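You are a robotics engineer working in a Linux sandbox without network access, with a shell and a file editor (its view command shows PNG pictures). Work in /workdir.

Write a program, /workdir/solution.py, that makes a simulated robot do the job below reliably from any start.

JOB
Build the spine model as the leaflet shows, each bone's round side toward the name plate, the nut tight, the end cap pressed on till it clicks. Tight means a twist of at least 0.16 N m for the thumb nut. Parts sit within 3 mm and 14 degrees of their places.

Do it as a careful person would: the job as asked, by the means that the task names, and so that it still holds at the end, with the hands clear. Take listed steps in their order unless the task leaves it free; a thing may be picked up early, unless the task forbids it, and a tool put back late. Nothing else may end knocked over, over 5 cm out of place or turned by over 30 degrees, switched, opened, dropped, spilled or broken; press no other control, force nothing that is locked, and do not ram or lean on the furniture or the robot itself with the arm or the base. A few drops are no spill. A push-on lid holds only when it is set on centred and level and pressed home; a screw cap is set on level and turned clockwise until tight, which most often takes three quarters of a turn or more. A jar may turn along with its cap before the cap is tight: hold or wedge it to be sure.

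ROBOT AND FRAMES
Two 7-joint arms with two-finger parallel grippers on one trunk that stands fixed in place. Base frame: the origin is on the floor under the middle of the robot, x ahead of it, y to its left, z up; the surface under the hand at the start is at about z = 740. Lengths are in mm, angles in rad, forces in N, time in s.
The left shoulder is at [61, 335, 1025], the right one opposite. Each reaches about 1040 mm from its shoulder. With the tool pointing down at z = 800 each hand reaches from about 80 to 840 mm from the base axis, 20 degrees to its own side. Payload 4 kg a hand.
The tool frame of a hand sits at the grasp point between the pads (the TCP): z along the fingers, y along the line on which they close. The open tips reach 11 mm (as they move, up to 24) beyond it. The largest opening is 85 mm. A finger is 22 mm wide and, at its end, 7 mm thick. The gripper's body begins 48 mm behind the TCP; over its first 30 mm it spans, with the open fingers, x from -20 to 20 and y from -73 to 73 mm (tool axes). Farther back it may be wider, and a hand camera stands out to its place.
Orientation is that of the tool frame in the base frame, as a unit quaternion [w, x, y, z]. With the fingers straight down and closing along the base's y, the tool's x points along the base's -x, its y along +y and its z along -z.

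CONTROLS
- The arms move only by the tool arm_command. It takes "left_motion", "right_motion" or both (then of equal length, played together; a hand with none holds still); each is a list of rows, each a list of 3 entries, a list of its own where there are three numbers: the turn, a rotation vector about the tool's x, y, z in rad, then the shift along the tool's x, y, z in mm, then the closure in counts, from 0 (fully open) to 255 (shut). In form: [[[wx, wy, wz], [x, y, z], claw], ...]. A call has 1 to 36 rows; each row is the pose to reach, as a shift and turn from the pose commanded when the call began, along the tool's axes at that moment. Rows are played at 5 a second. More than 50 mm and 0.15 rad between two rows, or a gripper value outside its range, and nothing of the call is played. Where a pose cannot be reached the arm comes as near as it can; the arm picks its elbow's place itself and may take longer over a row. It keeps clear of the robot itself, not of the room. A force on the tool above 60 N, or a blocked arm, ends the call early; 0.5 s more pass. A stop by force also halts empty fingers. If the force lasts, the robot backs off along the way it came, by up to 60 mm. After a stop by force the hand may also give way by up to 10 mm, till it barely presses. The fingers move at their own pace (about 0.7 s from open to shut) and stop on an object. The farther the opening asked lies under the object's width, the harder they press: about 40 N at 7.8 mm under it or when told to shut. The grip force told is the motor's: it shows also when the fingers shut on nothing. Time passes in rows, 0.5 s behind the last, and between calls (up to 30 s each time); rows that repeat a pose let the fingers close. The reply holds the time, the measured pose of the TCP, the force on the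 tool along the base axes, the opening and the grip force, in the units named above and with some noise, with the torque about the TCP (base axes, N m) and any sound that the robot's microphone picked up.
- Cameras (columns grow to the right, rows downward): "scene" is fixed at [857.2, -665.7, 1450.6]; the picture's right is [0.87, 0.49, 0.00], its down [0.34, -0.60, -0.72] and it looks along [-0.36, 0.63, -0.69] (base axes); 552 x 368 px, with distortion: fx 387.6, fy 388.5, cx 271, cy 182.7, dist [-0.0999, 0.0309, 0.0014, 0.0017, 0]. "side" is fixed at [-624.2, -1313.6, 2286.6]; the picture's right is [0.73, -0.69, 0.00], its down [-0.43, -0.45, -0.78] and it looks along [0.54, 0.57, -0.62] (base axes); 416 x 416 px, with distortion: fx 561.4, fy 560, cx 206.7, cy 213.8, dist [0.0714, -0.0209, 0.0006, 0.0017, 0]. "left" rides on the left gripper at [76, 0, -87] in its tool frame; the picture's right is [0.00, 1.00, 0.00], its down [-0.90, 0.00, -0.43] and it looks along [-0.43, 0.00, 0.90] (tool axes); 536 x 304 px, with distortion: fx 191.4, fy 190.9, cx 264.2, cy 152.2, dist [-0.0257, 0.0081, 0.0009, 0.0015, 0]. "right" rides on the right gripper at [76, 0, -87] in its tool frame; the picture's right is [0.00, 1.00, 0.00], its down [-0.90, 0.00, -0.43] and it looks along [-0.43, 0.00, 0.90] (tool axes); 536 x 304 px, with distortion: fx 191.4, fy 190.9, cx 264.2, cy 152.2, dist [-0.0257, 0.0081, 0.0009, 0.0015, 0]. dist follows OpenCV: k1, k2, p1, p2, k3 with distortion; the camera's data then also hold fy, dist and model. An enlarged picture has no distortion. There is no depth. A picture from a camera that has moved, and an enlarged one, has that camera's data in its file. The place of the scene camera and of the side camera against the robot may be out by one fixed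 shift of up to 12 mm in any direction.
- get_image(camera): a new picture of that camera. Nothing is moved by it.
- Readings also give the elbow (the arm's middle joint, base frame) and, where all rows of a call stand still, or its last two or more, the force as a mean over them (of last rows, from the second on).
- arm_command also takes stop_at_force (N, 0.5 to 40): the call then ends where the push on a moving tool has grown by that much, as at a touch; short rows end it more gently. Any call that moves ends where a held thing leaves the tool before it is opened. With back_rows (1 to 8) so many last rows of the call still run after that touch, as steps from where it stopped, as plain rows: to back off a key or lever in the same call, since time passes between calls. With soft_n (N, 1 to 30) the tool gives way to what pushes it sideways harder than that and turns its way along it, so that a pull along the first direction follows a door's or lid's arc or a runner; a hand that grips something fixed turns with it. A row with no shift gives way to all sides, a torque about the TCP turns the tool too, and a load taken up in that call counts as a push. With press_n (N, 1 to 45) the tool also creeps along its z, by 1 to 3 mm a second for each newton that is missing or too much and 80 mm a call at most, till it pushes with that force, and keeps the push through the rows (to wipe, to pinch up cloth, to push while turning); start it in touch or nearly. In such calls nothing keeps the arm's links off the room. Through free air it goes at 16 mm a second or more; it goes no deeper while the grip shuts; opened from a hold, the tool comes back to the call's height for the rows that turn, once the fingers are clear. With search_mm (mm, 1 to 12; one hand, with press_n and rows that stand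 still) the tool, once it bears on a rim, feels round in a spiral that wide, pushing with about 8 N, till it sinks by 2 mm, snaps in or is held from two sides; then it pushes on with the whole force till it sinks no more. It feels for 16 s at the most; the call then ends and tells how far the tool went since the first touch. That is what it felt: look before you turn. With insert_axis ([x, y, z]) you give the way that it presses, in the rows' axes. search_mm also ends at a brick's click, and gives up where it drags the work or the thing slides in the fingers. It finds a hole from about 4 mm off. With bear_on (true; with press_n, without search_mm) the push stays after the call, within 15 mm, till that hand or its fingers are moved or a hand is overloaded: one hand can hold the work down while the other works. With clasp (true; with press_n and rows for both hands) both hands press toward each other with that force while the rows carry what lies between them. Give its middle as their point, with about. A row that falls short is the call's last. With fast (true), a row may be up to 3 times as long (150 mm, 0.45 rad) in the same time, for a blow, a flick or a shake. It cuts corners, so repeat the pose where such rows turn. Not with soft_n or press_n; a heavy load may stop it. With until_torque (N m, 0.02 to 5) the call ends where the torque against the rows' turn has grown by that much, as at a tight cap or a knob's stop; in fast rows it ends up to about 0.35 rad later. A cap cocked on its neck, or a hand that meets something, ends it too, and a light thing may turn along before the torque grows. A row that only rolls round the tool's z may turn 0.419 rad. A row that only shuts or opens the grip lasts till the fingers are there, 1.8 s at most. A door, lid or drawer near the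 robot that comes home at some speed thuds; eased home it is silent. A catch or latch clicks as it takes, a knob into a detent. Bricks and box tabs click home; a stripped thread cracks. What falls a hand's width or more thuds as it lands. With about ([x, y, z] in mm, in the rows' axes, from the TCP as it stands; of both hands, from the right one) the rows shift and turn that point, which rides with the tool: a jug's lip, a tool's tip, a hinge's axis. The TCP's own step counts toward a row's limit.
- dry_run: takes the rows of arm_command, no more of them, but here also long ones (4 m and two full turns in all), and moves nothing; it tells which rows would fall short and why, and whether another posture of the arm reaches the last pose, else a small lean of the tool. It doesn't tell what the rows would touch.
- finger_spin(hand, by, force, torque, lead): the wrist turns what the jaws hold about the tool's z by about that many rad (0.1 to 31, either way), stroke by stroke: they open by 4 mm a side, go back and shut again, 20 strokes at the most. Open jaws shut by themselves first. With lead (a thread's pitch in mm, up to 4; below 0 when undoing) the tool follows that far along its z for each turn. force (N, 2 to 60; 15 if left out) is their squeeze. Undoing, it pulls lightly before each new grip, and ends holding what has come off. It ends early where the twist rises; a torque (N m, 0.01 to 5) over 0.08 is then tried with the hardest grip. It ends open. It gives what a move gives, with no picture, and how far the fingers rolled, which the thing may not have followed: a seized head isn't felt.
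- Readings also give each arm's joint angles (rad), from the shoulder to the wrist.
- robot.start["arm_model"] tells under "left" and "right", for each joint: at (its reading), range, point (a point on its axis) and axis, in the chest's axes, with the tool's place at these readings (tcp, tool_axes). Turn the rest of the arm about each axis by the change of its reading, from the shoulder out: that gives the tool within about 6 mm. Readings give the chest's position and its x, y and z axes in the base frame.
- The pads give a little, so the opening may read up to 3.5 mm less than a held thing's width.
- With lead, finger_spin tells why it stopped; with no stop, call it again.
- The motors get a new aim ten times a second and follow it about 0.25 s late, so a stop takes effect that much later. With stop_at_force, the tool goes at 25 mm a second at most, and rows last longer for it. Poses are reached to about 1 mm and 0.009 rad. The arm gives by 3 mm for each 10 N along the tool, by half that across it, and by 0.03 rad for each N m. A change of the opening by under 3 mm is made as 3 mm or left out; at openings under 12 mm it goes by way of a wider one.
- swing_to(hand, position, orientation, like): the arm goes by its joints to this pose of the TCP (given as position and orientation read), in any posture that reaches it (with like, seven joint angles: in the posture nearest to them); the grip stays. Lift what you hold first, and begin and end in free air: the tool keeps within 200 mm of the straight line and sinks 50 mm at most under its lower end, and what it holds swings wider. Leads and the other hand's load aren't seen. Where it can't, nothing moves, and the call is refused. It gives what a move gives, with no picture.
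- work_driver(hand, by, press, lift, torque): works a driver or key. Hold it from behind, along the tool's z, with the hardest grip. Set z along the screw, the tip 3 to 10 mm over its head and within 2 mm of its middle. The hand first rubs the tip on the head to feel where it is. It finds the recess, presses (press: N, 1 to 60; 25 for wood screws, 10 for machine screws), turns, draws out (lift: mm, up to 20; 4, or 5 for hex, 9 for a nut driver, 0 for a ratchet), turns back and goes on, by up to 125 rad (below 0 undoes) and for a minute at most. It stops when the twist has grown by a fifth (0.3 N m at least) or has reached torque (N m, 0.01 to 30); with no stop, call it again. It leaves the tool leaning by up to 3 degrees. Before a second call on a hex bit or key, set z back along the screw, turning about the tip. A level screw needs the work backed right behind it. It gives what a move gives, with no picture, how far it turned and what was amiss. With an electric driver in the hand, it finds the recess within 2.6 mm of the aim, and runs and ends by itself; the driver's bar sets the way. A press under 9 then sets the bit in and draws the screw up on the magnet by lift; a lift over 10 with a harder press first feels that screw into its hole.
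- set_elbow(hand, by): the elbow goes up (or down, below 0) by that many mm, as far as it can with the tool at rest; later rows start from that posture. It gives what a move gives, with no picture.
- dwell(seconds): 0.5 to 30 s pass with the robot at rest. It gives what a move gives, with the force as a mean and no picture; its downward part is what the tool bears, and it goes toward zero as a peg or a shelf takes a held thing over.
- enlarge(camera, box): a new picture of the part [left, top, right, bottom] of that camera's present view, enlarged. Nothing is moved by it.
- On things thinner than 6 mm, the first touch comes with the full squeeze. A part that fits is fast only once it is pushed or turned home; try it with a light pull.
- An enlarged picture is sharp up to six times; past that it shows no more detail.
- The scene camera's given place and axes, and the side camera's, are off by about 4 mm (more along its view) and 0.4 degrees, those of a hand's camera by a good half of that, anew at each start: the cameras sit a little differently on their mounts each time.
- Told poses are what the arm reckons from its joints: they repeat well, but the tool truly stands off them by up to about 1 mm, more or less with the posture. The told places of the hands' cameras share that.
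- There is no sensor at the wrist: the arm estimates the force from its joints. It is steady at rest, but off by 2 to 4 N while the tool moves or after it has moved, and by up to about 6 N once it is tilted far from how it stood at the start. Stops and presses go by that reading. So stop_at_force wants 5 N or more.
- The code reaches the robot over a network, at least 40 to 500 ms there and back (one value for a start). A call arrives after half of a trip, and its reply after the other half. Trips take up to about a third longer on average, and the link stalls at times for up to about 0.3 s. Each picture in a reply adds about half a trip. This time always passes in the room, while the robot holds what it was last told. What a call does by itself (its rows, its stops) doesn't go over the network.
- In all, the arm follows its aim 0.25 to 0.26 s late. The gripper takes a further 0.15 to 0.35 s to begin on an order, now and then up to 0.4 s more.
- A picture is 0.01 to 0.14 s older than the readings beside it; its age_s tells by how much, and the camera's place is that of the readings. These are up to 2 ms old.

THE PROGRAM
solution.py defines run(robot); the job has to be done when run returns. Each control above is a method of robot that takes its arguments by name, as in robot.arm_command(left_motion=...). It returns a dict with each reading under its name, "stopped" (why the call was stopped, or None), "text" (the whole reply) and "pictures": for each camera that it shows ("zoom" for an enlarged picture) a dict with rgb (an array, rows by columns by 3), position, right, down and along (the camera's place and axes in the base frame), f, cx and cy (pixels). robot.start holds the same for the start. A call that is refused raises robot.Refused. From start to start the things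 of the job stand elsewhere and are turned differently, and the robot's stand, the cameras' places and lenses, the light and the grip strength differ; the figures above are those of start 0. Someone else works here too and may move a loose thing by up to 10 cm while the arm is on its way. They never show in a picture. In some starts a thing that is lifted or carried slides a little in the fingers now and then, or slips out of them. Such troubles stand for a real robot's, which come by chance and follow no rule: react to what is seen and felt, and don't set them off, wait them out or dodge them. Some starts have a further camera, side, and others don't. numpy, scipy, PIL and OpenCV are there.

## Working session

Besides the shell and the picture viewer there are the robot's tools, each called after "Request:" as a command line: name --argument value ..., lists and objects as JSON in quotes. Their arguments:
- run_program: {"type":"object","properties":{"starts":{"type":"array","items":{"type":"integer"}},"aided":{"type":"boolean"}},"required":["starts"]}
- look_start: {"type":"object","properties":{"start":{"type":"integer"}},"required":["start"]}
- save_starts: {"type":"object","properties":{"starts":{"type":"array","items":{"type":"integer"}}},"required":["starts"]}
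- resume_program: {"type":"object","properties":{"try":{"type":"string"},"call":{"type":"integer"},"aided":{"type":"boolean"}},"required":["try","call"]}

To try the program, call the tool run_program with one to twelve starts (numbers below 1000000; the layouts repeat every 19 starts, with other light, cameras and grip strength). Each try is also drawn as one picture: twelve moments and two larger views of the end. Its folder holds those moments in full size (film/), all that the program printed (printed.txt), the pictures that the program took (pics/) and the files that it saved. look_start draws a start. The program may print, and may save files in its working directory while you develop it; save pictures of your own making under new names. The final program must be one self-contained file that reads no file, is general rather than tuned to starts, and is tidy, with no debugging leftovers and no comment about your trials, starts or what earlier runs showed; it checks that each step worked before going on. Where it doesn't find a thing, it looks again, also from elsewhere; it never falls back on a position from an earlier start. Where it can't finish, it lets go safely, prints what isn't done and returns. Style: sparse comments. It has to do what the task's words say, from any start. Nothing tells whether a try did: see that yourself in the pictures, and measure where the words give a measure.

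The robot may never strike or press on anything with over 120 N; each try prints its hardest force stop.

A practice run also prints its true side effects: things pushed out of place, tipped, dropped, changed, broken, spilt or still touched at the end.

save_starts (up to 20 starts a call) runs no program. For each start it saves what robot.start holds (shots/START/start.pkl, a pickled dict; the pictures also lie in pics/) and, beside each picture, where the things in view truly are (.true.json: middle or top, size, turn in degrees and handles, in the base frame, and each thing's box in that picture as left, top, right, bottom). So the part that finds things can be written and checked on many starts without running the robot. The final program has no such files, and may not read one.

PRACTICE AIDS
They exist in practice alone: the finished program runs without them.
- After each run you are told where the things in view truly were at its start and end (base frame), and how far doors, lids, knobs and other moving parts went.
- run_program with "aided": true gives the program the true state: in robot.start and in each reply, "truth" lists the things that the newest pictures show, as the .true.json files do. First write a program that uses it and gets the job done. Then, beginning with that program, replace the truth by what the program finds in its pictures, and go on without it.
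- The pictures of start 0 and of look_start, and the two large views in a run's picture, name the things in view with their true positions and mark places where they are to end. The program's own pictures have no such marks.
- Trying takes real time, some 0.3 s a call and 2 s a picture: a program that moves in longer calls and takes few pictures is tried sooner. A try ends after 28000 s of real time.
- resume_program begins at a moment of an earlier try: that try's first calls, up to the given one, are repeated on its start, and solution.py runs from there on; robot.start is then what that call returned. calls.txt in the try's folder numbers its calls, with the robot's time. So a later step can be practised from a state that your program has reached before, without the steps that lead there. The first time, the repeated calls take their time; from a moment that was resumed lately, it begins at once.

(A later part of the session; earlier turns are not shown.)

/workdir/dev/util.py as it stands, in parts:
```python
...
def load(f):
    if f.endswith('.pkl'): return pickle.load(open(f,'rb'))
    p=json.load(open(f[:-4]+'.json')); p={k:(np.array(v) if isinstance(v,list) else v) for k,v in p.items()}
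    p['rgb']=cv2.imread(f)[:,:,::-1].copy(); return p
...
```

Request:
run_program --starts '[27,28,13,14,18,1,10,6]' --aided true

```text
start 27: the program ran to its end; ended at 88 s after 70 calls; force stops 0; side effects: none; picture: runs/009_start27/film.png
truly, at the start (base frame, mm): sacrum middle [677.0, -137.0, 780.0], turned -82.0 degrees; spinal disc middle [495.0, -101.0, 753.0], turned 119.0 degrees; red-tipped vertebra middle [703.0, 162.0, 764.0], turned -170.0 degrees; spinal disc middle [390.0, -206.0, 744.0], turned -109.0 degrees; yellow-tipped vertebra middle [670.0, -299.0, 764.0], turned -96.0 degrees; spinal disc middle [469.0, -272.0, 753.0], turned -121.0 degrees; green-tipped vertebra middle [367.0, 197.0, 755.0], turned 87.0 degrees; spinal disc middle [565.0, -118.0, 753.0], turned -94.0 degrees; blue-tipped vertebra middle [572.0, 264.0, 764.0], turned 101.0 degrees; spinal disc middle [565.0, -200.0, 753.0], turned -81.0 degrees; purple-tipped vertebra middle [683.0, 293.0, 764.0], turned -79.0 degrees; spinal disc middle [530.0, -417.0, 744.0], turned -141.0 degrees; steel collar middle [741.0, 62.0, 753.0], turned 87.0 degrees; thumb nut middle [767.0, -82.0, 752.0], turned 120.0 degrees; end cap middle [749.0, 16.0, 757.0], turned -177.0 degrees; spine stand middle [560.0, 17.0, 892.0], turned -90.0 degrees
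truly, at the end (base frame, mm): sacrum middle [677.0, -137.0, 780.0], turned -82.0 degrees; spinal disc middle [495.0, -101.0, 753.0], turned 119.0 degrees; red-tipped vertebra middle [703.0, 162.0, 764.0], turned -170.0 degrees; spinal disc middle [390.0, -206.0, 744.0], turned -109.0 degrees; yellow-tipped vertebra middle [670.0, -299.0, 764.0], turned -96.0 degrees; spinal disc middle [469.0, -272.0, 753.0], turned -121.0 degrees; green-tipped vertebra middle [367.0, 197.0, 755.0], turned 87.0 degrees; spinal disc middle [565.0, -118.0, 753.0], turned -94.0 degrees; blue-tipped vertebra middle [572.0, 264.0, 764.0], turned 101.0 degrees; spinal disc middle [565.0, -200.0, 753.0], turned -81.0 degrees; purple-tipped vertebra middle [683.0, 293.0, 764.0], turned -79.0 degrees; spinal disc middle [530.0, -417.0, 744.0], turned -141.0 degrees; steel collar middle [741.0, 62.0, 753.0], turned 87.0 degrees; thumb nut middle [767.0, -82.0, 752.0], turned 120.0 degrees; end cap middle [749.0, 16.0, 757.0], turned -177.0 degrees

start 28: the program ran to its end; ended at 95 s after 73 calls; force stops 0; side effects: none; picture: runs/009_start28/film.png
truly, at the start (base frame, mm): sacrum middle [677.0, -187.0, 780.0], turned -82.0 degrees; spinal disc middle [395.0, -98.0, 744.0], turned 97.0 degrees; red-tipped vertebra middle [735.0, 151.0, 764.0], turned -4.0 degrees; spinal disc middle [393.0, -256.0, 744.0], turned 143.0 degrees; yellow-tipped vertebra middle [673.0, -328.0, 764.0], turned -163.0 degrees; spinal disc middle [430.0, -367.0, 744.0], turned -4.0 degrees; green-tipped vertebra middle [426.0, 56.0, 755.0], turned 0.0 degrees; spinal disc middle [531.0, -164.0, 753.0], turned 153.0 degrees; blue-tipped vertebra middle [540.0, 218.0, 764.0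], turned 20.0 degrees; spinal disc middle [571.0, -277.0, 753.0], turned 49.0 degrees; purple-tipped vertebra middle [678.0, 261.0, 764.0], turned -80.0 degrees; spinal disc middle [559.0, -459.0, 744.0], turned 134.0 degrees; steel collar middle [704.0, -23.0, 753.0], turned -41.0 degrees; thumb nut middle [743.0, -141.0, 755.0], turned -126.0 degrees; end cap middle [772.0, 14.0, 747.0], turned 92.0 degrees; spine stand middle [560.0, -33.0, 892.0], turned -90.0 degrees
truly, at the end (base frame, mm): sacrum middle [709.0, -111.0, 780.0], turned -81.0 degrees; spinal disc middle [395.0, -98.0, 744.0], turned 97.0 degrees; red-tipped vertebra middle [735.0, 151.0, 764.0], turned -4.0 degrees; spinal disc middle [393.0, -256.0, 744.0], turned 143.0 degrees; yellow-tipped vertebra middle [673.0, -328.0, 764.0], turned -163.0 degrees; spinal disc middle [430.0, -367.0, 744.0], turned -4.0 degrees; green-tipped vertebra middle [426.0, 56.0, 755.0], turned 0.0 degrees; spinal disc middle [531.0, -164.0, 753.0], turned 153.0 degrees; blue-tipped vertebra middle [540.0, 218.0, 764.0], turned 20.0 degrees; spinal disc middle [571.0, -277.0, 753.0], turned 49.0 degrees; purple-tipped vertebra middle [678.0, 261.0, 764.0], turned -80.0 degrees; spinal disc middle [559.0, -459.0, 744.0], turned 134.0 degrees; steel collar middle [704.0, -23.0, 753.0], turned -41.0 degrees; thumb nut middle [743.0, -141.0, 755.0], turned -126.0 degrees; end cap middle [772.0, 14.0, 747.0], turned 92.0 degrees

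start 13: the program ran to its end; ended at 128 s after 85 calls; force stops 0; side effects: none; picture: runs/009_start13/film.png
truly, at the start (base frame, mm): sacrum middle [740.0, -256.0, 780.0], turned 114.0 degrees; spinal disc middle [416.0, -139.0, 744.0], turned 123.0 degrees; red-tipped vertebra middle [639.0, 59.0, 764.0], turned -86.0 degrees; spinal disc middle [495.0, -350.0, 753.0], turned -97.0 degrees; yellow-tipped vertebra middle [754.0, -415.0, 764.0], turned -125.0 degrees; spinal disc middle [458.0, -468.0, 753.0], turned 20.0 degrees; green-tipped vertebra middle [485.0, 149.0, 764.0], turned 169.0 degrees; spinal disc middle [605.0, -262.0, 753.0], turned 103.0 degrees; blue-tipped vertebra middle [455.0, 19.0, 762.0], turned -101.0 degrees; spinal disc middle [565.0, -350.0, 753.0], turned -81.0 degrees; purple-tipped vertebra middle [738.0, 64.0, 764.0], turned 177.0 degrees; spinal disc middle [524.0, -451.0, 753.0], turned -5.0 degrees; steel collar middle [659.0, -254.0, 753.0], turned -97.0 degrees; thumb nut middle [757.0, -139.0, 755.0], turned -30.0 degrees; end cap middle [759.0, -90.0, 757.0], turned -141.0 degrees; spine stand middle [560.0, -133.0, 892.0], turned -90.0 degrees
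truly, at the end (base frame, mm): sacrum middle [740.0, -256.0, 780.0], turned 114.0 degrees; spinal disc middle [416.0, -139.0, 744.0], turned 123.0 degrees; red-tipped vertebra middle [639.0, 59.0, 764.0], turned -86.0 degrees; spinal disc middle [495.0, -350.0, 753.0], turned -97.0 degrees; yellow-tipped vertebra middle [754.0, -415.0, 764.0], turned -125.0 degrees; spinal disc middle [458.0, -468.0, 753.0], turned 20.0 degrees; green-tipped vertebra middle [485.0, 149.0, 764.0], turned 169.0 degrees; spinal disc middle [605.0, -262.0, 753.0], turned 103.0 degrees; blue-tipped vertebra middle [455.0, 19.0, 762.0], turned -101.0 degrees; spinal disc middle [565.0, -350.0, 753.0], turned -81.0 degrees; purple-tipped vertebra middle [738.0, 64.0, 764.0], turned 177.0 degrees; spinal disc middle [524.0, -451.0, 753.0], turned -5.0 degrees; steel collar middle [659.0, -254.0, 753.0], turned -97.0 degrees; thumb nut middle [757.0, -139.0, 755.0], turned -30.0 degrees; end cap middle [759.0, -90.0, 757.0], turned -141.0 degrees; spine stand middle [560.0, -133.0, 892.0], turned -90.0 degrees

start 14: the program crashed; ended at 11 s after 11 calls; force stops 0; side effects: none; picture: runs/009_start14/film.png
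truly, at the start (base frame, mm): sacrum middle [697.0, -258.0, 780.0], turned 12.0 degrees; spinal disc middle [414.0, -155.0, 744.0], turned 118.0 degrees; red-tipped vertebra middle [650.0, 23.0, 764.0], turned 152.0 degrees; spinal disc middle [501.0, -562.0, 744.0], turned -169.0 degrees; yellow-tipped vertebra middle [689.0, -421.0, 764.0], turned 102.0 degrees; spinal disc middle [445.0, -448.0, 750.0], turned 170.0 degrees; green-tipped vertebra middle [445.0, 152.0, 761.0], turned 118.0 degrees; spinal disc middle [526.0, -243.0, 753.0], turned 10.0 degrees; blue-tipped vertebra middle [397.0, -51.0, 755.0], turned 95.0 degrees; spinal disc middle [535.0, -344.0, 753.0], turned -143.0 degrees; purple-tipped vertebra middle [712.0, 144.0, 764.0], turned -98.0 degrees; spinal disc middle [565.0, -432.0, 753.0], turned -90.0 degrees; steel collar middle [682.0, -92.0, 753.0], turned 117.0 degrees; thumb nut middle [736.0, -170.0, 755.0], turned -84.0 degrees; end cap middle [756.0, -91.0, 757.0], turned -126.0 degrees; spine stand middle [560.0, -133.0, 892.0], turned -90.0 degrees
truly, at the end (base frame, mm): sacrum middle [697.0, -258.0, 780.0], turned 12.0 degrees; spinal disc middle [414.0, -155.0, 744.0], turned 118.0 degrees; red-tipped vertebra middle [650.0, 23.0, 764.0], turned 152.0 degrees; spinal disc middle [501.0, -562.0, 744.0], turned -169.0 degrees; yellow-tipped vertebra middle [689.0, -421.0, 764.0], turned 102.0 degrees; spinal disc middle [445.0, -448.0, 750.0], turned 170.0 degrees; green-tipped vertebra middle [445.0, 152.0, 761.0], turned 118.0 degrees; spinal disc middle [526.0, -243.0, 753.0], turned 10.0 degrees; blue-tipped vertebra middle [397.0, -51.0, 755.0], turned 95.0 degrees; spinal disc middle [535.0, -344.0, 753.0], turned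 -143.0 degrees; purple-tipped vertebra middle [712.0, 144.0, 764.0], turned -98.0 degrees; spinal disc middle [565.0, -432.0, 753.0], turned -90.0 degrees; steel collar middle [682.0, -92.0, 753.0], turned 117.0 degrees; thumb nut middle [736.0, -170.0, 755.0], turned -84.0 degrees; end cap middle [756.0, -91.0, 757.0], turned -126.0 degrees
Traceback (most recent call last):
  File "solution.py", line 379, in run
    a.go(frame([380,a.side*400,1105],slant(0,0)))
    ~~~~^^^^^^^^^^^^^^^^^^^^^^^^^^^^^^^^^^^^^^^^^
  File "solution.py", line 233, in go
    raise Trouble(f"the {self.name} hand did not arrive ({stopped or 'out of reach'})")
<run_path>.Trouble: the left hand did not arrive (stopped in row 5 (left hand): the arm was blocked (upper arm on something outside); the commanded pose is now the measured one)

start 18: the program ran to its end; ended at 130 s after 84 calls; force stops 0; side effects: none; picture: runs/009_start18/film.png
truly, at the start (base frame, mm): sacrum middle [727.0, -237.0, 780.0], turned -82.0 degrees; spinal disc middle [456.0, -174.0, 744.0], turned -165.0 degrees; red-tipped vertebra middle [748.0, 42.0, 764.0], turned -162.0 degrees; spinal disc middle [545.0, -300.0, 753.0], turned -97.0 degrees; yellow-tipped vertebra middle [720.0, -409.0, 764.0], turned -97.0 degrees; spinal disc middle [451.0, -314.0, 744.0], turned -47.0 degrees; green-tipped vertebra middle [494.0, 75.0, 759.0], turned 10.0 degrees; spinal disc middle [615.0, -218.0, 753.0], turned -94.0 degrees; blue-tipped vertebra middle [473.0, -66.0, 759.0], turned -86.0 degrees; spinal disc middle [548.0, -383.0, 753.0], turned -128.0 degrees; purple-tipped vertebra middle [696.0, 191.0, 764.0], turned -9.0 degrees; spinal disc middle [552.0, -489.0, 744.0], turned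 118.0 degrees; steel collar middle [726.0, -120.0, 753.0], turned 26.0 degrees; thumb nut middle [807.0, -195.0, 755.0], turned -116.0 degrees; end cap middle [721.0, -78.0, 757.0], turned -23.0 degrees; spine stand middle [610.0, -83.0, 892.0], turned -90.0 degrees
truly, at the end (base frame, mm): sacrum middle [690.0, -319.0, 780.0], turned -82.0 degrees; spinal disc middle [456.0, -174.0, 744.0], turned -165.0 degrees; red-tipped vertebra middle [748.0, 42.0, 764.0], turned -162.0 degrees; spinal disc middle [545.0, -300.0, 753.0], turned -97.0 degrees; yellow-tipped vertebra middle [720.0, -409.0, 764.0], turned -97.0 degrees; spinal disc middle [451.0, -314.0, 744.0], turned -47.0 degrees; green-tipped vertebra middle [494.0, 75.0, 759.0], turned 10.0 degrees; spinal disc middle [615.0, -218.0, 753.0], turned -94.0 degrees; blue-tipped vertebra middle [473.0, -66.0, 759.0], turned -86.0 degrees; spinal disc middle [548.0, -383.0, 753.0], turned -128.0 degrees; purple-tipped vertebra middle [696.0, 191.0, 764.0], turned -9.0 degrees; spinal disc middle [552.0, -489.0, 744.0], turned 118.0 degrees; steel collar middle [726.0, -120.0, 753.0], turned 26.0 degrees; thumb nut middle [807.0, -195.0, 755.0], turned -116.0 degrees; end cap middle [721.0, -78.0, 757.0], turned -23.0 degrees

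start 1: the program ran to its end; ended at 120 s after 79 calls; force stops 0; side effects: none; picture: runs/009_start1/film.png
truly, at the start (base frame, mm): sacrum middle [716.0, -257.0, 780.0], turned 172.0 degrees; spinal disc middle [458.0, 48.0, 753.0], turned -51.0 degrees; red-tipped vertebra middle [688.0, 142.0, 764.0], turned 83.0 degrees; spinal disc middle [495.0, -418.0, 753.0], turned 159.0 degrees; yellow-tipped vertebra middle [678.0, -365.0, 764.0], turned -83.0 degrees; spinal disc middle [308.0, -364.0, 744.0], turned -25.0 degrees; green-tipped vertebra middle [344.0, 132.0, 755.0], turned 144.0 degrees; spinal disc middle [441.0, -127.0, 744.0], turned 67.0 degrees; blue-tipped vertebra middle [334.0, -157.0, 755.0], turned 135.0 degrees; spinal disc middle [533.0, -304.0, 753.0], turned -105.0 degrees; purple-tipped vertebra middle [652.0, 245.0, 764.0], turned 85.0 degrees; spinal disc middle [569.0, -410.0, 753.0], turned 67.0 degrees; steel collar middle [666.0, -31.0, 753.0], turned 149.0 degrees; thumb nut middle [738.0, -40.0, 755.0], turned -39.0 degrees; end cap middle [693.0, -98.0, 757.0], turned -101.0 degrees; spine stand middle [560.0, -83.0, 892.0], turned -90.0 degrees
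truly, at the end (base frame, mm): sacrum middle [716.0, -257.0, 780.0], turned 172.0 degrees; spinal disc middle [458.0, 48.0, 753.0], turned -51.0 degrees; red-tipped vertebra middle [688.0, 142.0, 764.0], turned 83.0 degrees; spinal disc middle [495.0, -418.0, 753.0], turned 159.0 degrees; yellow-tipped vertebra middle [678.0, -365.0, 764.0], turned -83.0 degrees; spinal disc middle [308.0, -364.0, 744.0], turned -25.0 degrees; green-tipped vertebra middle [344.0, 132.0, 755.0], turned 144.0 degrees; spinal disc middle [441.0, -127.0, 744.0], turned 67.0 degrees; blue-tipped vertebra middle [334.0, -157.0, 755.0], turned 135.0 degrees; spinal disc middle [533.0, -304.0, 753.0], turned -105.0 degrees; purple-tipped vertebra middle [652.0, 245.0, 764.0], turned 85.0 degrees; spinal disc middle [569.0, -410.0, 753.0], turned 67.0 degrees; steel collar middle [666.0, -31.0, 753.0], turned 149.0 degrees; thumb nut middle [738.0, -40.0, 755.0], turned -39.0 degrees; end cap middle [693.0, -98.0, 757.0], turned -101.0 degrees

start 10: the program ran to its end; ended at 127 s after 74 calls; force stops 0; side effects: none; picture: runs/009_start10/film.png
truly, at the start (base frame, mm): sacrum middle [726.0, -254.0, 780.0], turned -1.0 degrees; spinal disc middle [596.0, 1.0, 753.0], turned -78.0 degrees; red-tipped vertebra middle [728.0, 25.0, 764.0], turned -96.0 degrees; spinal disc middle [602.0, -372.0, 753.0], turned 179.0 degrees; yellow-tipped vertebra middle [783.0, -429.0, 764.0], turned 98.0 degrees; spinal disc middle [534.0, -453.0, 753.0], turned -1.0 degrees; green-tipped vertebra middle [418.0, 48.0, 755.0], turned 100.0 degrees; spinal disc middle [495.0, -109.0, 750.0], turned -169.0 degrees; blue-tipped vertebra middle [605.0, 104.0, 764.0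], turned 14.0 degrees; spinal disc middle [627.0, -531.0, 744.0], turned 91.0 degrees; purple-tipped vertebra middle [753.0, 172.0, 764.0], turned 81.0 degrees; spinal disc middle [615.0, -432.0, 753.0], turned -90.0 degrees; steel collar middle [745.0, -71.0, 753.0], turned 90.0 degrees; thumb nut middle [727.0, -129.0, 755.0], turned 111.0 degrees; end cap middle [759.0, -203.0, 757.0], turned -80.0 degrees; spine stand middle [610.0, -133.0, 892.0], turned -90.0 degrees
truly, at the end (base frame, mm): sacrum middle [726.0, -254.0, 780.0], turned -1.0 degrees; spinal disc middle [596.0, 1.0, 753.0], turned -78.0 degrees; red-tipped vertebra middle [728.0, 25.0, 764.0], turned -96.0 degrees; spinal disc middle [602.0, -372.0, 753.0], turned 179.0 degrees; yellow-tipped vertebra middle [783.0, -429.0, 764.0], turned 98.0 degrees; spinal disc middle [534.0, -453.0, 753.0], turned -1.0 degrees; green-tipped vertebra middle [418.0, 48.0, 755.0], turned 100.0 degrees; spinal disc middle [495.0, -109.0, 750.0], turned -169.0 degrees; blue-tipped vertebra middle [605.0, 104.0, 764.0], turned 14.0 degrees; spinal disc middle [627.0, -531.0, 744.0], turned 91.0 degrees; purple-tipped vertebra middle [753.0, 172.0, 764.0], turned 81.0 degrees; spinal disc middle [615.0, -432.0, 753.0], turned -90.0 degrees; steel collar middle [745.0, -71.0, 753.0], turned 90.0 degrees; thumb nut middle [727.0, -129.0, 755.0], turned 111.0 degrees; end cap middle [759.0, -203.0, 757.0], turned -80.0 degrees

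start 6: the program ran to its end; ended at 112 s after 80 calls; force stops 0; side effects: none; picture: runs/009_start6/film.png
truly, at the start (base frame, mm): sacrum middle [653.0, -134.0, 780.0], turned 75.0 degrees; spinal disc middle [408.0, 86.0, 744.0], turned -13.0 degrees; red-tipped vertebra middle [707.0, 196.0, 764.0], turned 82.0 degrees; spinal disc middle [501.0, -282.0, 753.0], turned 1.0 degrees; yellow-tipped vertebra middle [683.0, -261.0, 764.0], turned 159.0 degrees; spinal disc middle [346.0, -287.0, 744.0], turned 12.0 degrees; green-tipped vertebra middle [528.0, 282.0, 764.0], turned -1.0 degrees; spinal disc middle [418.0, -9.0, 744.0], turned 35.0 degrees; blue-tipped vertebra middle [569.0, 172.0, 764.0], turned 166.0 degrees; spinal disc middle [565.0, -200.0, 753.0], turned -81.0 degrees; purple-tipped vertebra middle [718.0, 321.0, 764.0], turned 171.0 degrees; spinal disc middle [565.0, -282.0, 753.0], turned -90.0 degrees; steel collar middle [685.0, 52.0, 753.0], turned -36.0 degrees; thumb nut middle [753.0, 7.0, 755.0], turned 131.0 degrees; end cap middle [757.0, -153.0, 757.0], turned -102.0 degrees; spine stand middle [560.0, 17.0, 892.0], turned -90.0 degrees
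truly, at the end (base frame, mm): sacrum middle [653.0, -134.0, 780.0], turned 75.0 degrees; spinal disc middle [408.0, 86.0, 744.0], turned -13.0 degrees; red-tipped vertebra middle [707.0, 196.0, 764.0], turned 82.0 degrees; spinal disc middle [501.0, -282.0, 753.0], turned 1.0 degrees; yellow-tipped vertebra middle [683.0, -261.0, 764.0], turned 159.0 degrees; spinal disc middle [346.0, -287.0, 744.0], turned 12.0 degrees; green-tipped vertebra middle [528.0, 282.0, 764.0], turned -1.0 degrees; spinal disc middle [418.0, -9.0, 744.0], turned 35.0 degrees; blue-tipped vertebra middle [569.0, 172.0, 764.0], turned 166.0 degrees; spinal disc middle [565.0, -200.0, 753.0], turned -81.0 degrees; purple-tipped vertebra middle [718.0, 321.0, 764.0], turned 171.0 degrees; spinal disc middle [565.0, -282.0, 753.0], turned -90.0 degrees; steel collar middle [685.0, 52.0, 753.0], turned -36.0 degrees; thumb nut middle [753.0, 7.0, 755.0], turned 131.0 degrees; end cap middle [757.0, -153.0, 757.0], turned -102.0 degrees
```

```bash
cd /workdir; cat > dev/data.py <<'EOF'
import pickle,glob,cv2,numpy as np
def sets():
    for f in sorted(glob.glob('/workdir/runs/00[89]_*/data.pk')+glob.glob('/workdir/data/*.pk')):
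        T,out=pickle.load(open(f,'rb'))
        for tag,p,tool in out: p['rgb']=cv2.imdecode(p['jpg'],1)
        yield f.split('/')[-2][4:],T,out
def grid(ims,n,f):
    ims=list(ims)
    while len(ims)%n: ims.append(ims[0]*0)
    cv2.imwrite(f,np.vstack([np.hstack(ims[i:i+n]) for i in range(0,len(ims),n)]))
EOF
dev/py -c "
from data import *
ims=[];im2=[]
for n,T,out in sets():
    s=[p['rgb'][:,:,::-1] for tag,p,_ in out if tag[0]=='survey']; ims+=[s[0],s[4]][:1+(len(ims)<9)]
    s=[p['rgb'][:,:,::-1] for tag,p,_ in out if tag[0]==15]; im2+=[s[0][:,130:400],s[-1][:,130:400]]
grid(ims[:15],3,'/tmp/a.png'); grid(im2[:18],6,'/tmp/b.png')
"
```

```text
(no output)
```

View /tmp/a.png

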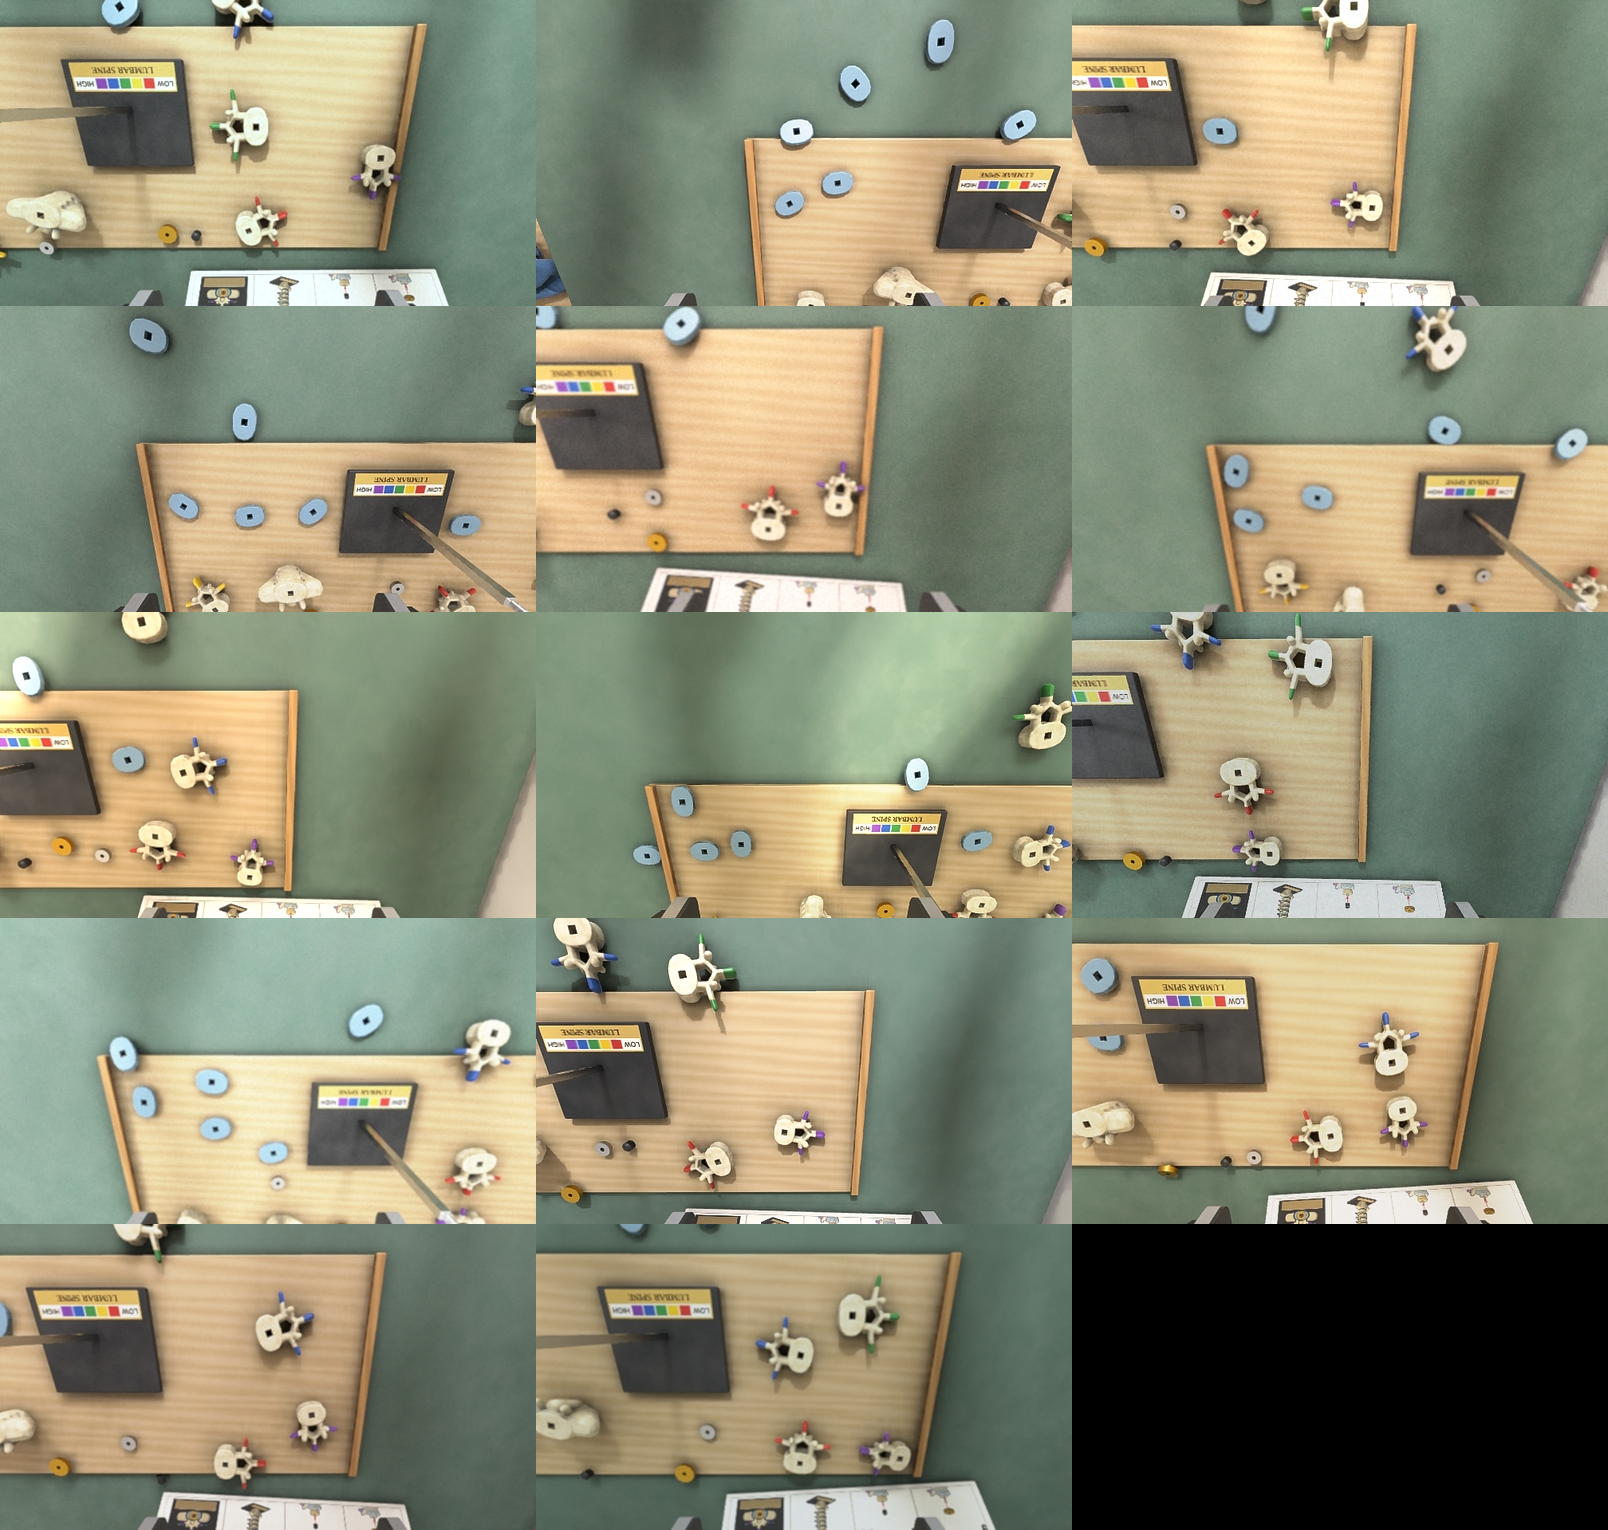

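View /tmp/b.png

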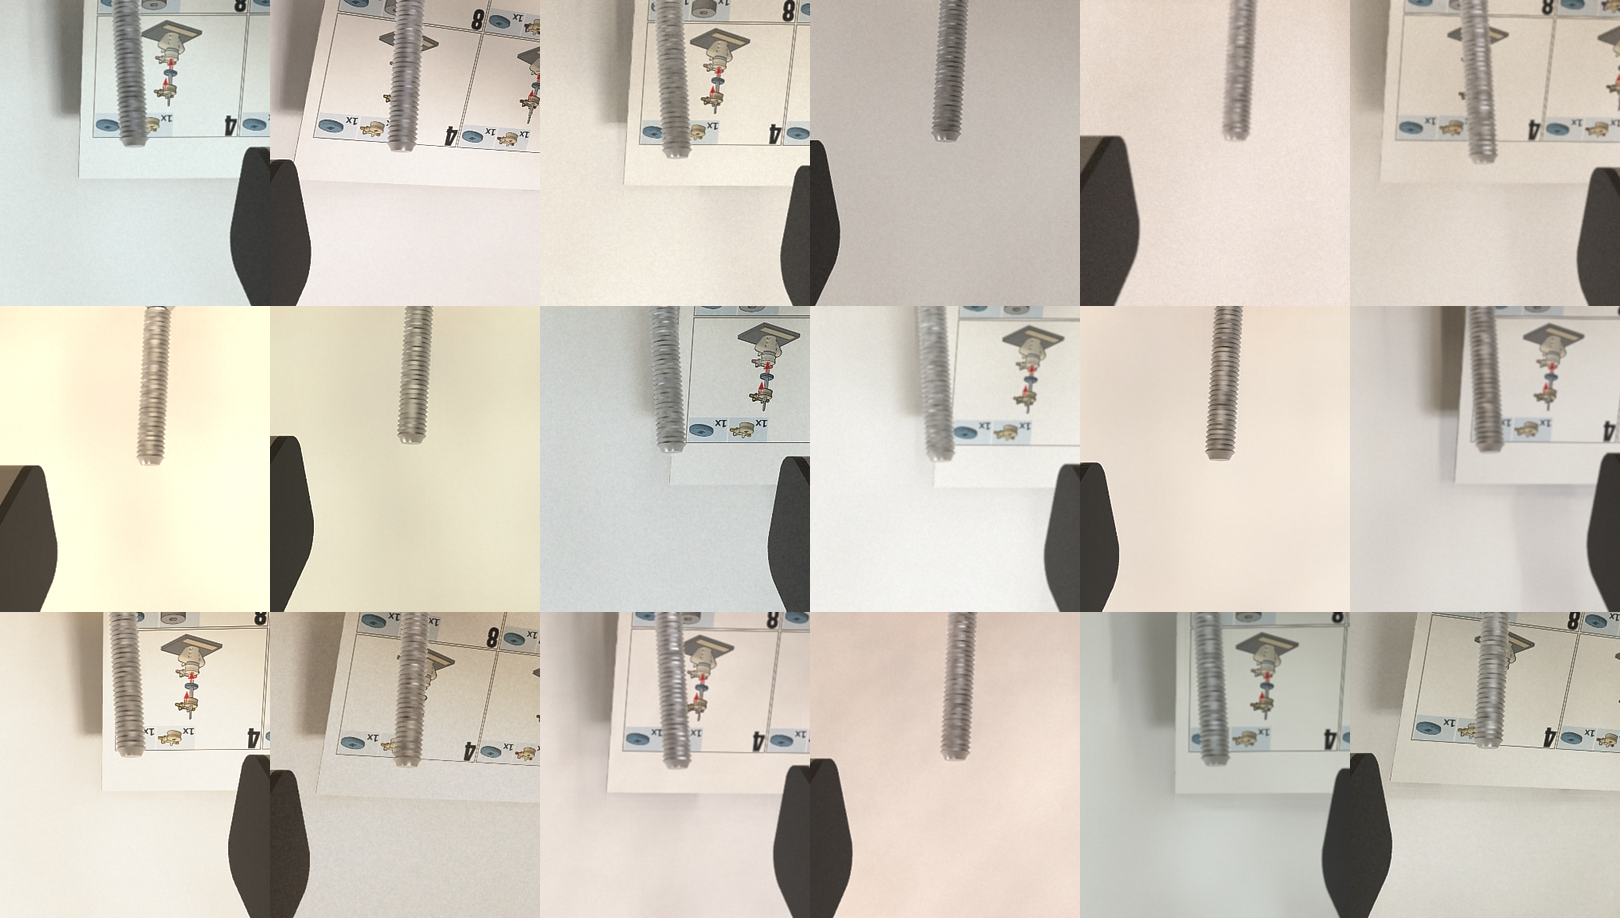

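```bash
cd /workdir && ls . src dev && cat src/a_geom.py src/b_shot.py src/c_arm.py
```

```text
.:
dev
pics
runs
shots
solution.py
src
start0

dev:
base.py
data.py
exp_data.py
fit0.py
kin.py
mont.py
py
util.py

src:
a_geom.py
b_shot.py
c_arm.py
d_plan.py
"""Builds the spine model: threads the bones and discs on the rod, then collar, nut and cap."""
import cv2
import numpy as np
from scipy.spatial.transform import Rotation

UP = np.array([0.0, 0.0, 1.0])
TABLE_Z = 740.0


class Trouble(Exception):
    """A step that did not work out."""


# ---------------------------------------------------------------- geometry

def rot(v):
    return Rotation.from_rotvec(v).as_matrix()


def rotvec(R):
    return Rotation.from_matrix(R).as_rotvec()


def yawed(a):
    return rot([0.0, 0.0, a])


def yaw_of(T):
    return np.arctan2(T[1, 0], T[0, 0])


def lean_of(T):
    return np.arccos(np.clip(T[2, 2], -1, 1))


def wrap(a):
    return (a + np.pi) % (2 * np.pi) - np.pi


def norm(v):
    return np.linalg.norm(v, axis=-1)


def unit(v):
    return v / np.maximum(norm(v), 1e-9)[..., None]


def frame(p=(0, 0, 0), R=np.eye(3)):
    T = np.eye(4)
    T[:3, :3], T[:3, 3] = R, p
    return T


def inv(T):
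    return np.linalg.inv(T)


def apply(T, P):
    return np.asarray(P, float) @ T[:3, :3].T + T[:3, 3]


def shifted(T, d):
    return frame(T[:3, 3] + d, T[:3, :3])


def between(A, B, k):
    turn = rot(k * rotvec(B[:3, :3] @ A[:3, :3].T))
    return frame(A[:3, 3] + k * (B[:3, 3] - A[:3, 3]), turn @ A[:3, :3])


def apart(A, B):
    return norm(A[:3, 3] - B[:3, 3]), norm(rotvec(A[:3, :3] @ B[:3, :3].T))


def slant(azimuth, tilt):
    """Tool axes that point down, leaning by tilt toward the azimuth, with the camera on top."""
    return yawed(azimuth) @ rot([0.0, -tilt, 0.0]) @ np.diag([-1.0, 1.0, -1.0])


def prism(T, half, top, rounding=0.0):
    """An upright obstacle with a rounded rectangle as its footprint."""
    return [T[0, 3], T[1, 3], yaw_of(T), half[0], half[1], rounding, top]


def gaps(centres, radii, prisms):
    """For sets of spheres, each sphere's distance to the nearest prism."""
    x, y, yaw, hx, hy, rounding, top = np.asarray(prisms, np.float32).T
    c = centres.astype(np.float32)[..., None]
    dx, dy = c[..., 0, :] - x, c[..., 1, :] - y
    u = np.abs(dx * np.cos(yaw) + dy * np.sin(yaw)) - hx
    v = np.abs(dy * np.cos(yaw) - dx * np.sin(yaw)) - hy
    side = np.hypot(np.maximum(u, 0), np.maximum(v, 0)) + np.minimum(np.maximum(u, v), 0) - rounding
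    over = c[..., 2, :] - top
    d = np.hypot(np.maximum(side, 0), np.maximum(over, 0)) + np.minimum(np.maximum(side, over), 0)
    return d.min(-1) - radii


class Shot:
    def __init__(self, picture, tool, mount_error):
        self.picture=picture; self.tool=tool
# ---------------------------------------------------------------- arms

OPEN = 85.0
CAMERA_AT = np.array([76.0, 0.0, -87.0])
CAMERA_AXES = np.array([[0, 1, 0], [-0.9026, 0, -0.4305], [-0.4305, 0, 0.9026]])
HAND_BODY = np.array([[0, -20, -70, 23], [0, 20, -70, 23], [-43, 0, -95, 19], [-43, 0, -113, 19],
                      [82, 0, -100, 20], [55, 0, -115, 12], [0, 0, -125, 42], [58, -28, -155, 26],
                      [58, 28, -155, 26], [0, 0, -170, 45], [0, 0, -215, 46], [0, 0, -260, 50]], float)
FINGER_SPHERES = 16


def tip_reach(width):
    """How far the finger tips stand beyond the TCP at this opening."""
    return np.sqrt(57.15 ** 2 - (width / 2 - 5) ** 2) - 32.4


def hand_spheres(width):
    tip, w = tip_reach(width), width / 2
    finger = [[x, w + 3.5, tip - 3.5, 3.6] for x in (-7.5, 0, 7.5)]
    finger += [[x, w + 6, tip - z, 6.2] for x in (-5, 5) for z in (13, 26)] + [[0, w + 4, tip - 19, 8]]
    links = [[x, y, z, 12] for x in (-8, 8) for y, z in ((w + 14, tip - 46), (w / 2 + 37, tip / 2 - 60), (62, -66))]
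    mirror = [1, -1, 1, 1]
    return np.vstack([finger, np.multiply(finger, mirror), links, np.multiply(links, mirror), HAND_BODY])


class Link:
    """The robot with its newest readings."""

    def __init__(self, robot):
        self.robot, self.now = robot, robot.start

    def call(self, name, **args):
        try:
            self.now = getattr(self.robot, name)(**args)
        except self.robot.Refused as why:
            raise Trouble(f"{name} was refused: {why}") from None
        return self.now


class Arm:
    def __init__(self, link, name):
        self.link, self.name, self.side = link, name, 1 if name == "left" else -1
        model, chest = link.now["arm_model"][name], np.array(link.now["chest position"])
        self.zero, (self.low, self.high) = np.array(model["at"]), np.array(model["range"]).T
        self.points, self.axes = np.array(model["point"]) + chest, unit(np.array(model["axis"]))
        self.tool = frame(model["tcp"] + chest, rot(rotvec(np.array(model["tool_axes"]).T)))
        self.cross = [np.cross(np.eye(3), a) for a in self.axes]
        self.aim, self.claw = self.pose, 0
        self.lens = link.now["pictures"][name]
        self.mount_error = np.zeros(3)
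        self.load = np.zeros((0, 4))

    def read(self, what):
        return np.array(self.link.now[f"{self.name}_{what}"], float)

    @property
    def pose(self):
        return frame(self.read("position"), Rotation.from_quat(np.roll(self.read("orientation"), -1)).as_matrix())

    @property
    def joints(self):
        return self.read("joint angles")

    @property
    def width(self):
        return float(self.read("grip_width"))

    def chain(self, q):
        """Tool place, tool axes, joint points and joint axes for a batch of postures."""
        turn = np.atleast_2d(q) - self.zero
        n = len(turn)
        R, t = np.tile(np.eye(3), (n, 1, 1)), np.zeros((n, 3))
        points, axes = np.empty((n, 7, 3)), np.empty((n, 7, 3))
        for j, K in enumerate(self.cross):
            points[:, j], axes[:, j] = R @ self.points[j] + t, R @ self.axes[j]
            a = turn[:, j, None, None]
            R = R @ (np.eye(3) + np.sin(a) * K + (1 - np.cos(a)) * (K @ K))
            t = points[:, j] - R @ self.points[j]
        return R @ self.tool[:3, 3] + t, R @ self.tool[:3, :3], points, axes

    def solve(self, T, q, rounds):
        """Postures near q that reach the poses T, and whether they do."""
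        for _ in range(rounds):
            p, R, points, axes = self.chain(q)
            miss = np.hstack([(T[..., :3, 3] - p) / 300, rotvec(T[..., :3, :3] @ R.transpose(0, 2, 1))])
            J = np.concatenate([np.cross(axes, p[:, None] - points) / 300, axes], 2)
            step = (J @ np.linalg.solve(J.transpose(0, 2, 1) @ J + 1e-3 * np.eye(6), miss[..., None]))[..., 0]
            q = q + step / np.maximum(1, np.abs(step).max(1) / 0.5)[:, None]
        return q, norm(miss) < 0.004

    def postures(self, T):
        """For each pose, postures with several elbow places and both wrist flips."""
        wrist = T[:, :3, 3] - 310 * T[:, :3, 2] - self.points[1]
        toward = -self.side * np.arctan2(wrist[:, 1], wrist[:, 0])
        seeds = [np.stack(np.broadcast_arrays(toward + 0.8 * swivel, 0.6, swivel, 1.5, 0, 1.0, 0), 1)
                 for swivel in (-1.3, -0.7, -0.2, 0.4)] + [np.tile(self.joints, (len(T), 1))]
        index = np.tile(np.arange(len(T)), len(seeds))
        q, _ = self.solve(T[index], np.vstack(seeds), 18)
        flipped = (q + [0, 0, 0, 0, np.pi, 0, np.pi]) * [1, 1, 1, 1, 1, -1, 1]
        index = np.tile(index, 2)
        q, reached = self.solve(T[index], wrap(np.vstack([q, flipped])), 3)
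        keep = reached & (self.slack(q) > 0)
        return index[keep], q[keep]

    def slack(self, q):
        """How far postures stay from the joints' ends and from a stretched elbow."""
        return np.minimum(q - self.low - [0, 0, 0, 0.2, 0, 0, 0], self.high - q).min(-1) - 0.08

    def spheres(self, q, width):
        p, R, points, _ = self.chain(q)
        hand = np.vstack([hand_spheres(width), self.load])
        shoulder, elbow, wrist = points[:, 1:2], points[:, 3:4], points[:, 5:6]
        upper = shoulder + np.array([0.4, 0.7, 1.0])[:, None] * (elbow - shoulder)
        fore = elbow + np.linspace(0.125, 1, 8)[:, None] * (wrist - elbow)
        centres = np.concatenate([hand[:, :3] @ R.transpose(0, 2, 1) + p[:, None], upper, fore], 1)
        return centres, np.concatenate([hand[:, 3], [55, 55, 65, 60], np.full(6, 50), [58]])

    def move(self, T, step=45.0, rest=0, **options):
        """Goes straight to the pose T. Tells why it was stopped, if it was."""
        change = inv(self.aim) @ T
        shift, turn = change[:3, 3], rotvec(change[:3, :3])
        n = int(np.clip(np.ceil(max(norm(shift) / step, norm(turn) / 0.12)), 1, 36 - rest))
        rows = [[(turn * i / n).tolist(), (shift * i / n).tolist(), self.claw] for i in range(1, n + 1)]
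        stopped = self.link.call("arm_command", **{f"{self.name}_motion": rows + rows[-1:] * rest}, **options)["stopped"]
        distance, angle = apart(self.pose, T)
        self.aim = self.pose if stopped or distance > 2.0 or angle > 0.025 else T
        return stopped

    def go(self, T, step=45.0):
        """A straight move that has to arrive."""
        stopped = self.move(T, step)
        if stopped or apart(self.pose, T)[0] > 4:
            raise Trouble(f"the {self.name} hand did not arrive ({stopped or 'out of reach'})")

    def swing(self, q, T=None):
        if T is None:
            p, R, _, _ = self.chain(q)
            T = frame(p[0], R[0])
        quaternion = np.roll(Rotation.from_matrix(T[:3, :3]).as_quat(), 1)
        reply = self.link.call("swing_to", hand=self.name, position=T[:3, 3].tolist(),
                               orientation=quaternion.tolist(), like=q.tolist())
        arrived = not reply["stopped"] and apart(self.pose, T)[0] < 3
        self.aim = T if arrived else self.pose
        if not arrived:
            raise Trouble(f"the {self.name} arm did not arrive ({reply['stopped']})")

    def set_width(self, width):
        self.claw = int(np.clip(round((OPEN - width) / OPEN * 255), 0, 255))
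        self.move(self.aim, rest=2)

    def enlarge(self, u, v, times):
        rows, columns = self.lens["rgb"].shape[:2]
        w, h = columns / times / 2, rows / times / 2
        u, v = np.clip(u, w, columns - w), np.clip(v, h, rows - h)
        box = [float(b) for b in (u - w, v - h, u + w, v + h)]
        picture = self.link.robot.enlarge(camera=self.name, box=box)["pictures"]["zoom"]
        return Shot(picture, self.pose, self.mount_error)

    def look(self, point, span):
        """An enlarged picture that shows about span mm around the point."""
        x, y, z = CAMERA_AXES @ (apply(inv(self.pose), point) - CAMERA_AT)
        f = self.lens["f"]
        times = np.clip(self.lens["rgb"].shape[0] * z / (f * span), 1.2, 6)
        return self.enlarge(self.lens["cx"] + f * x / z, self.lens["cy"] + f * y / z, times)
```

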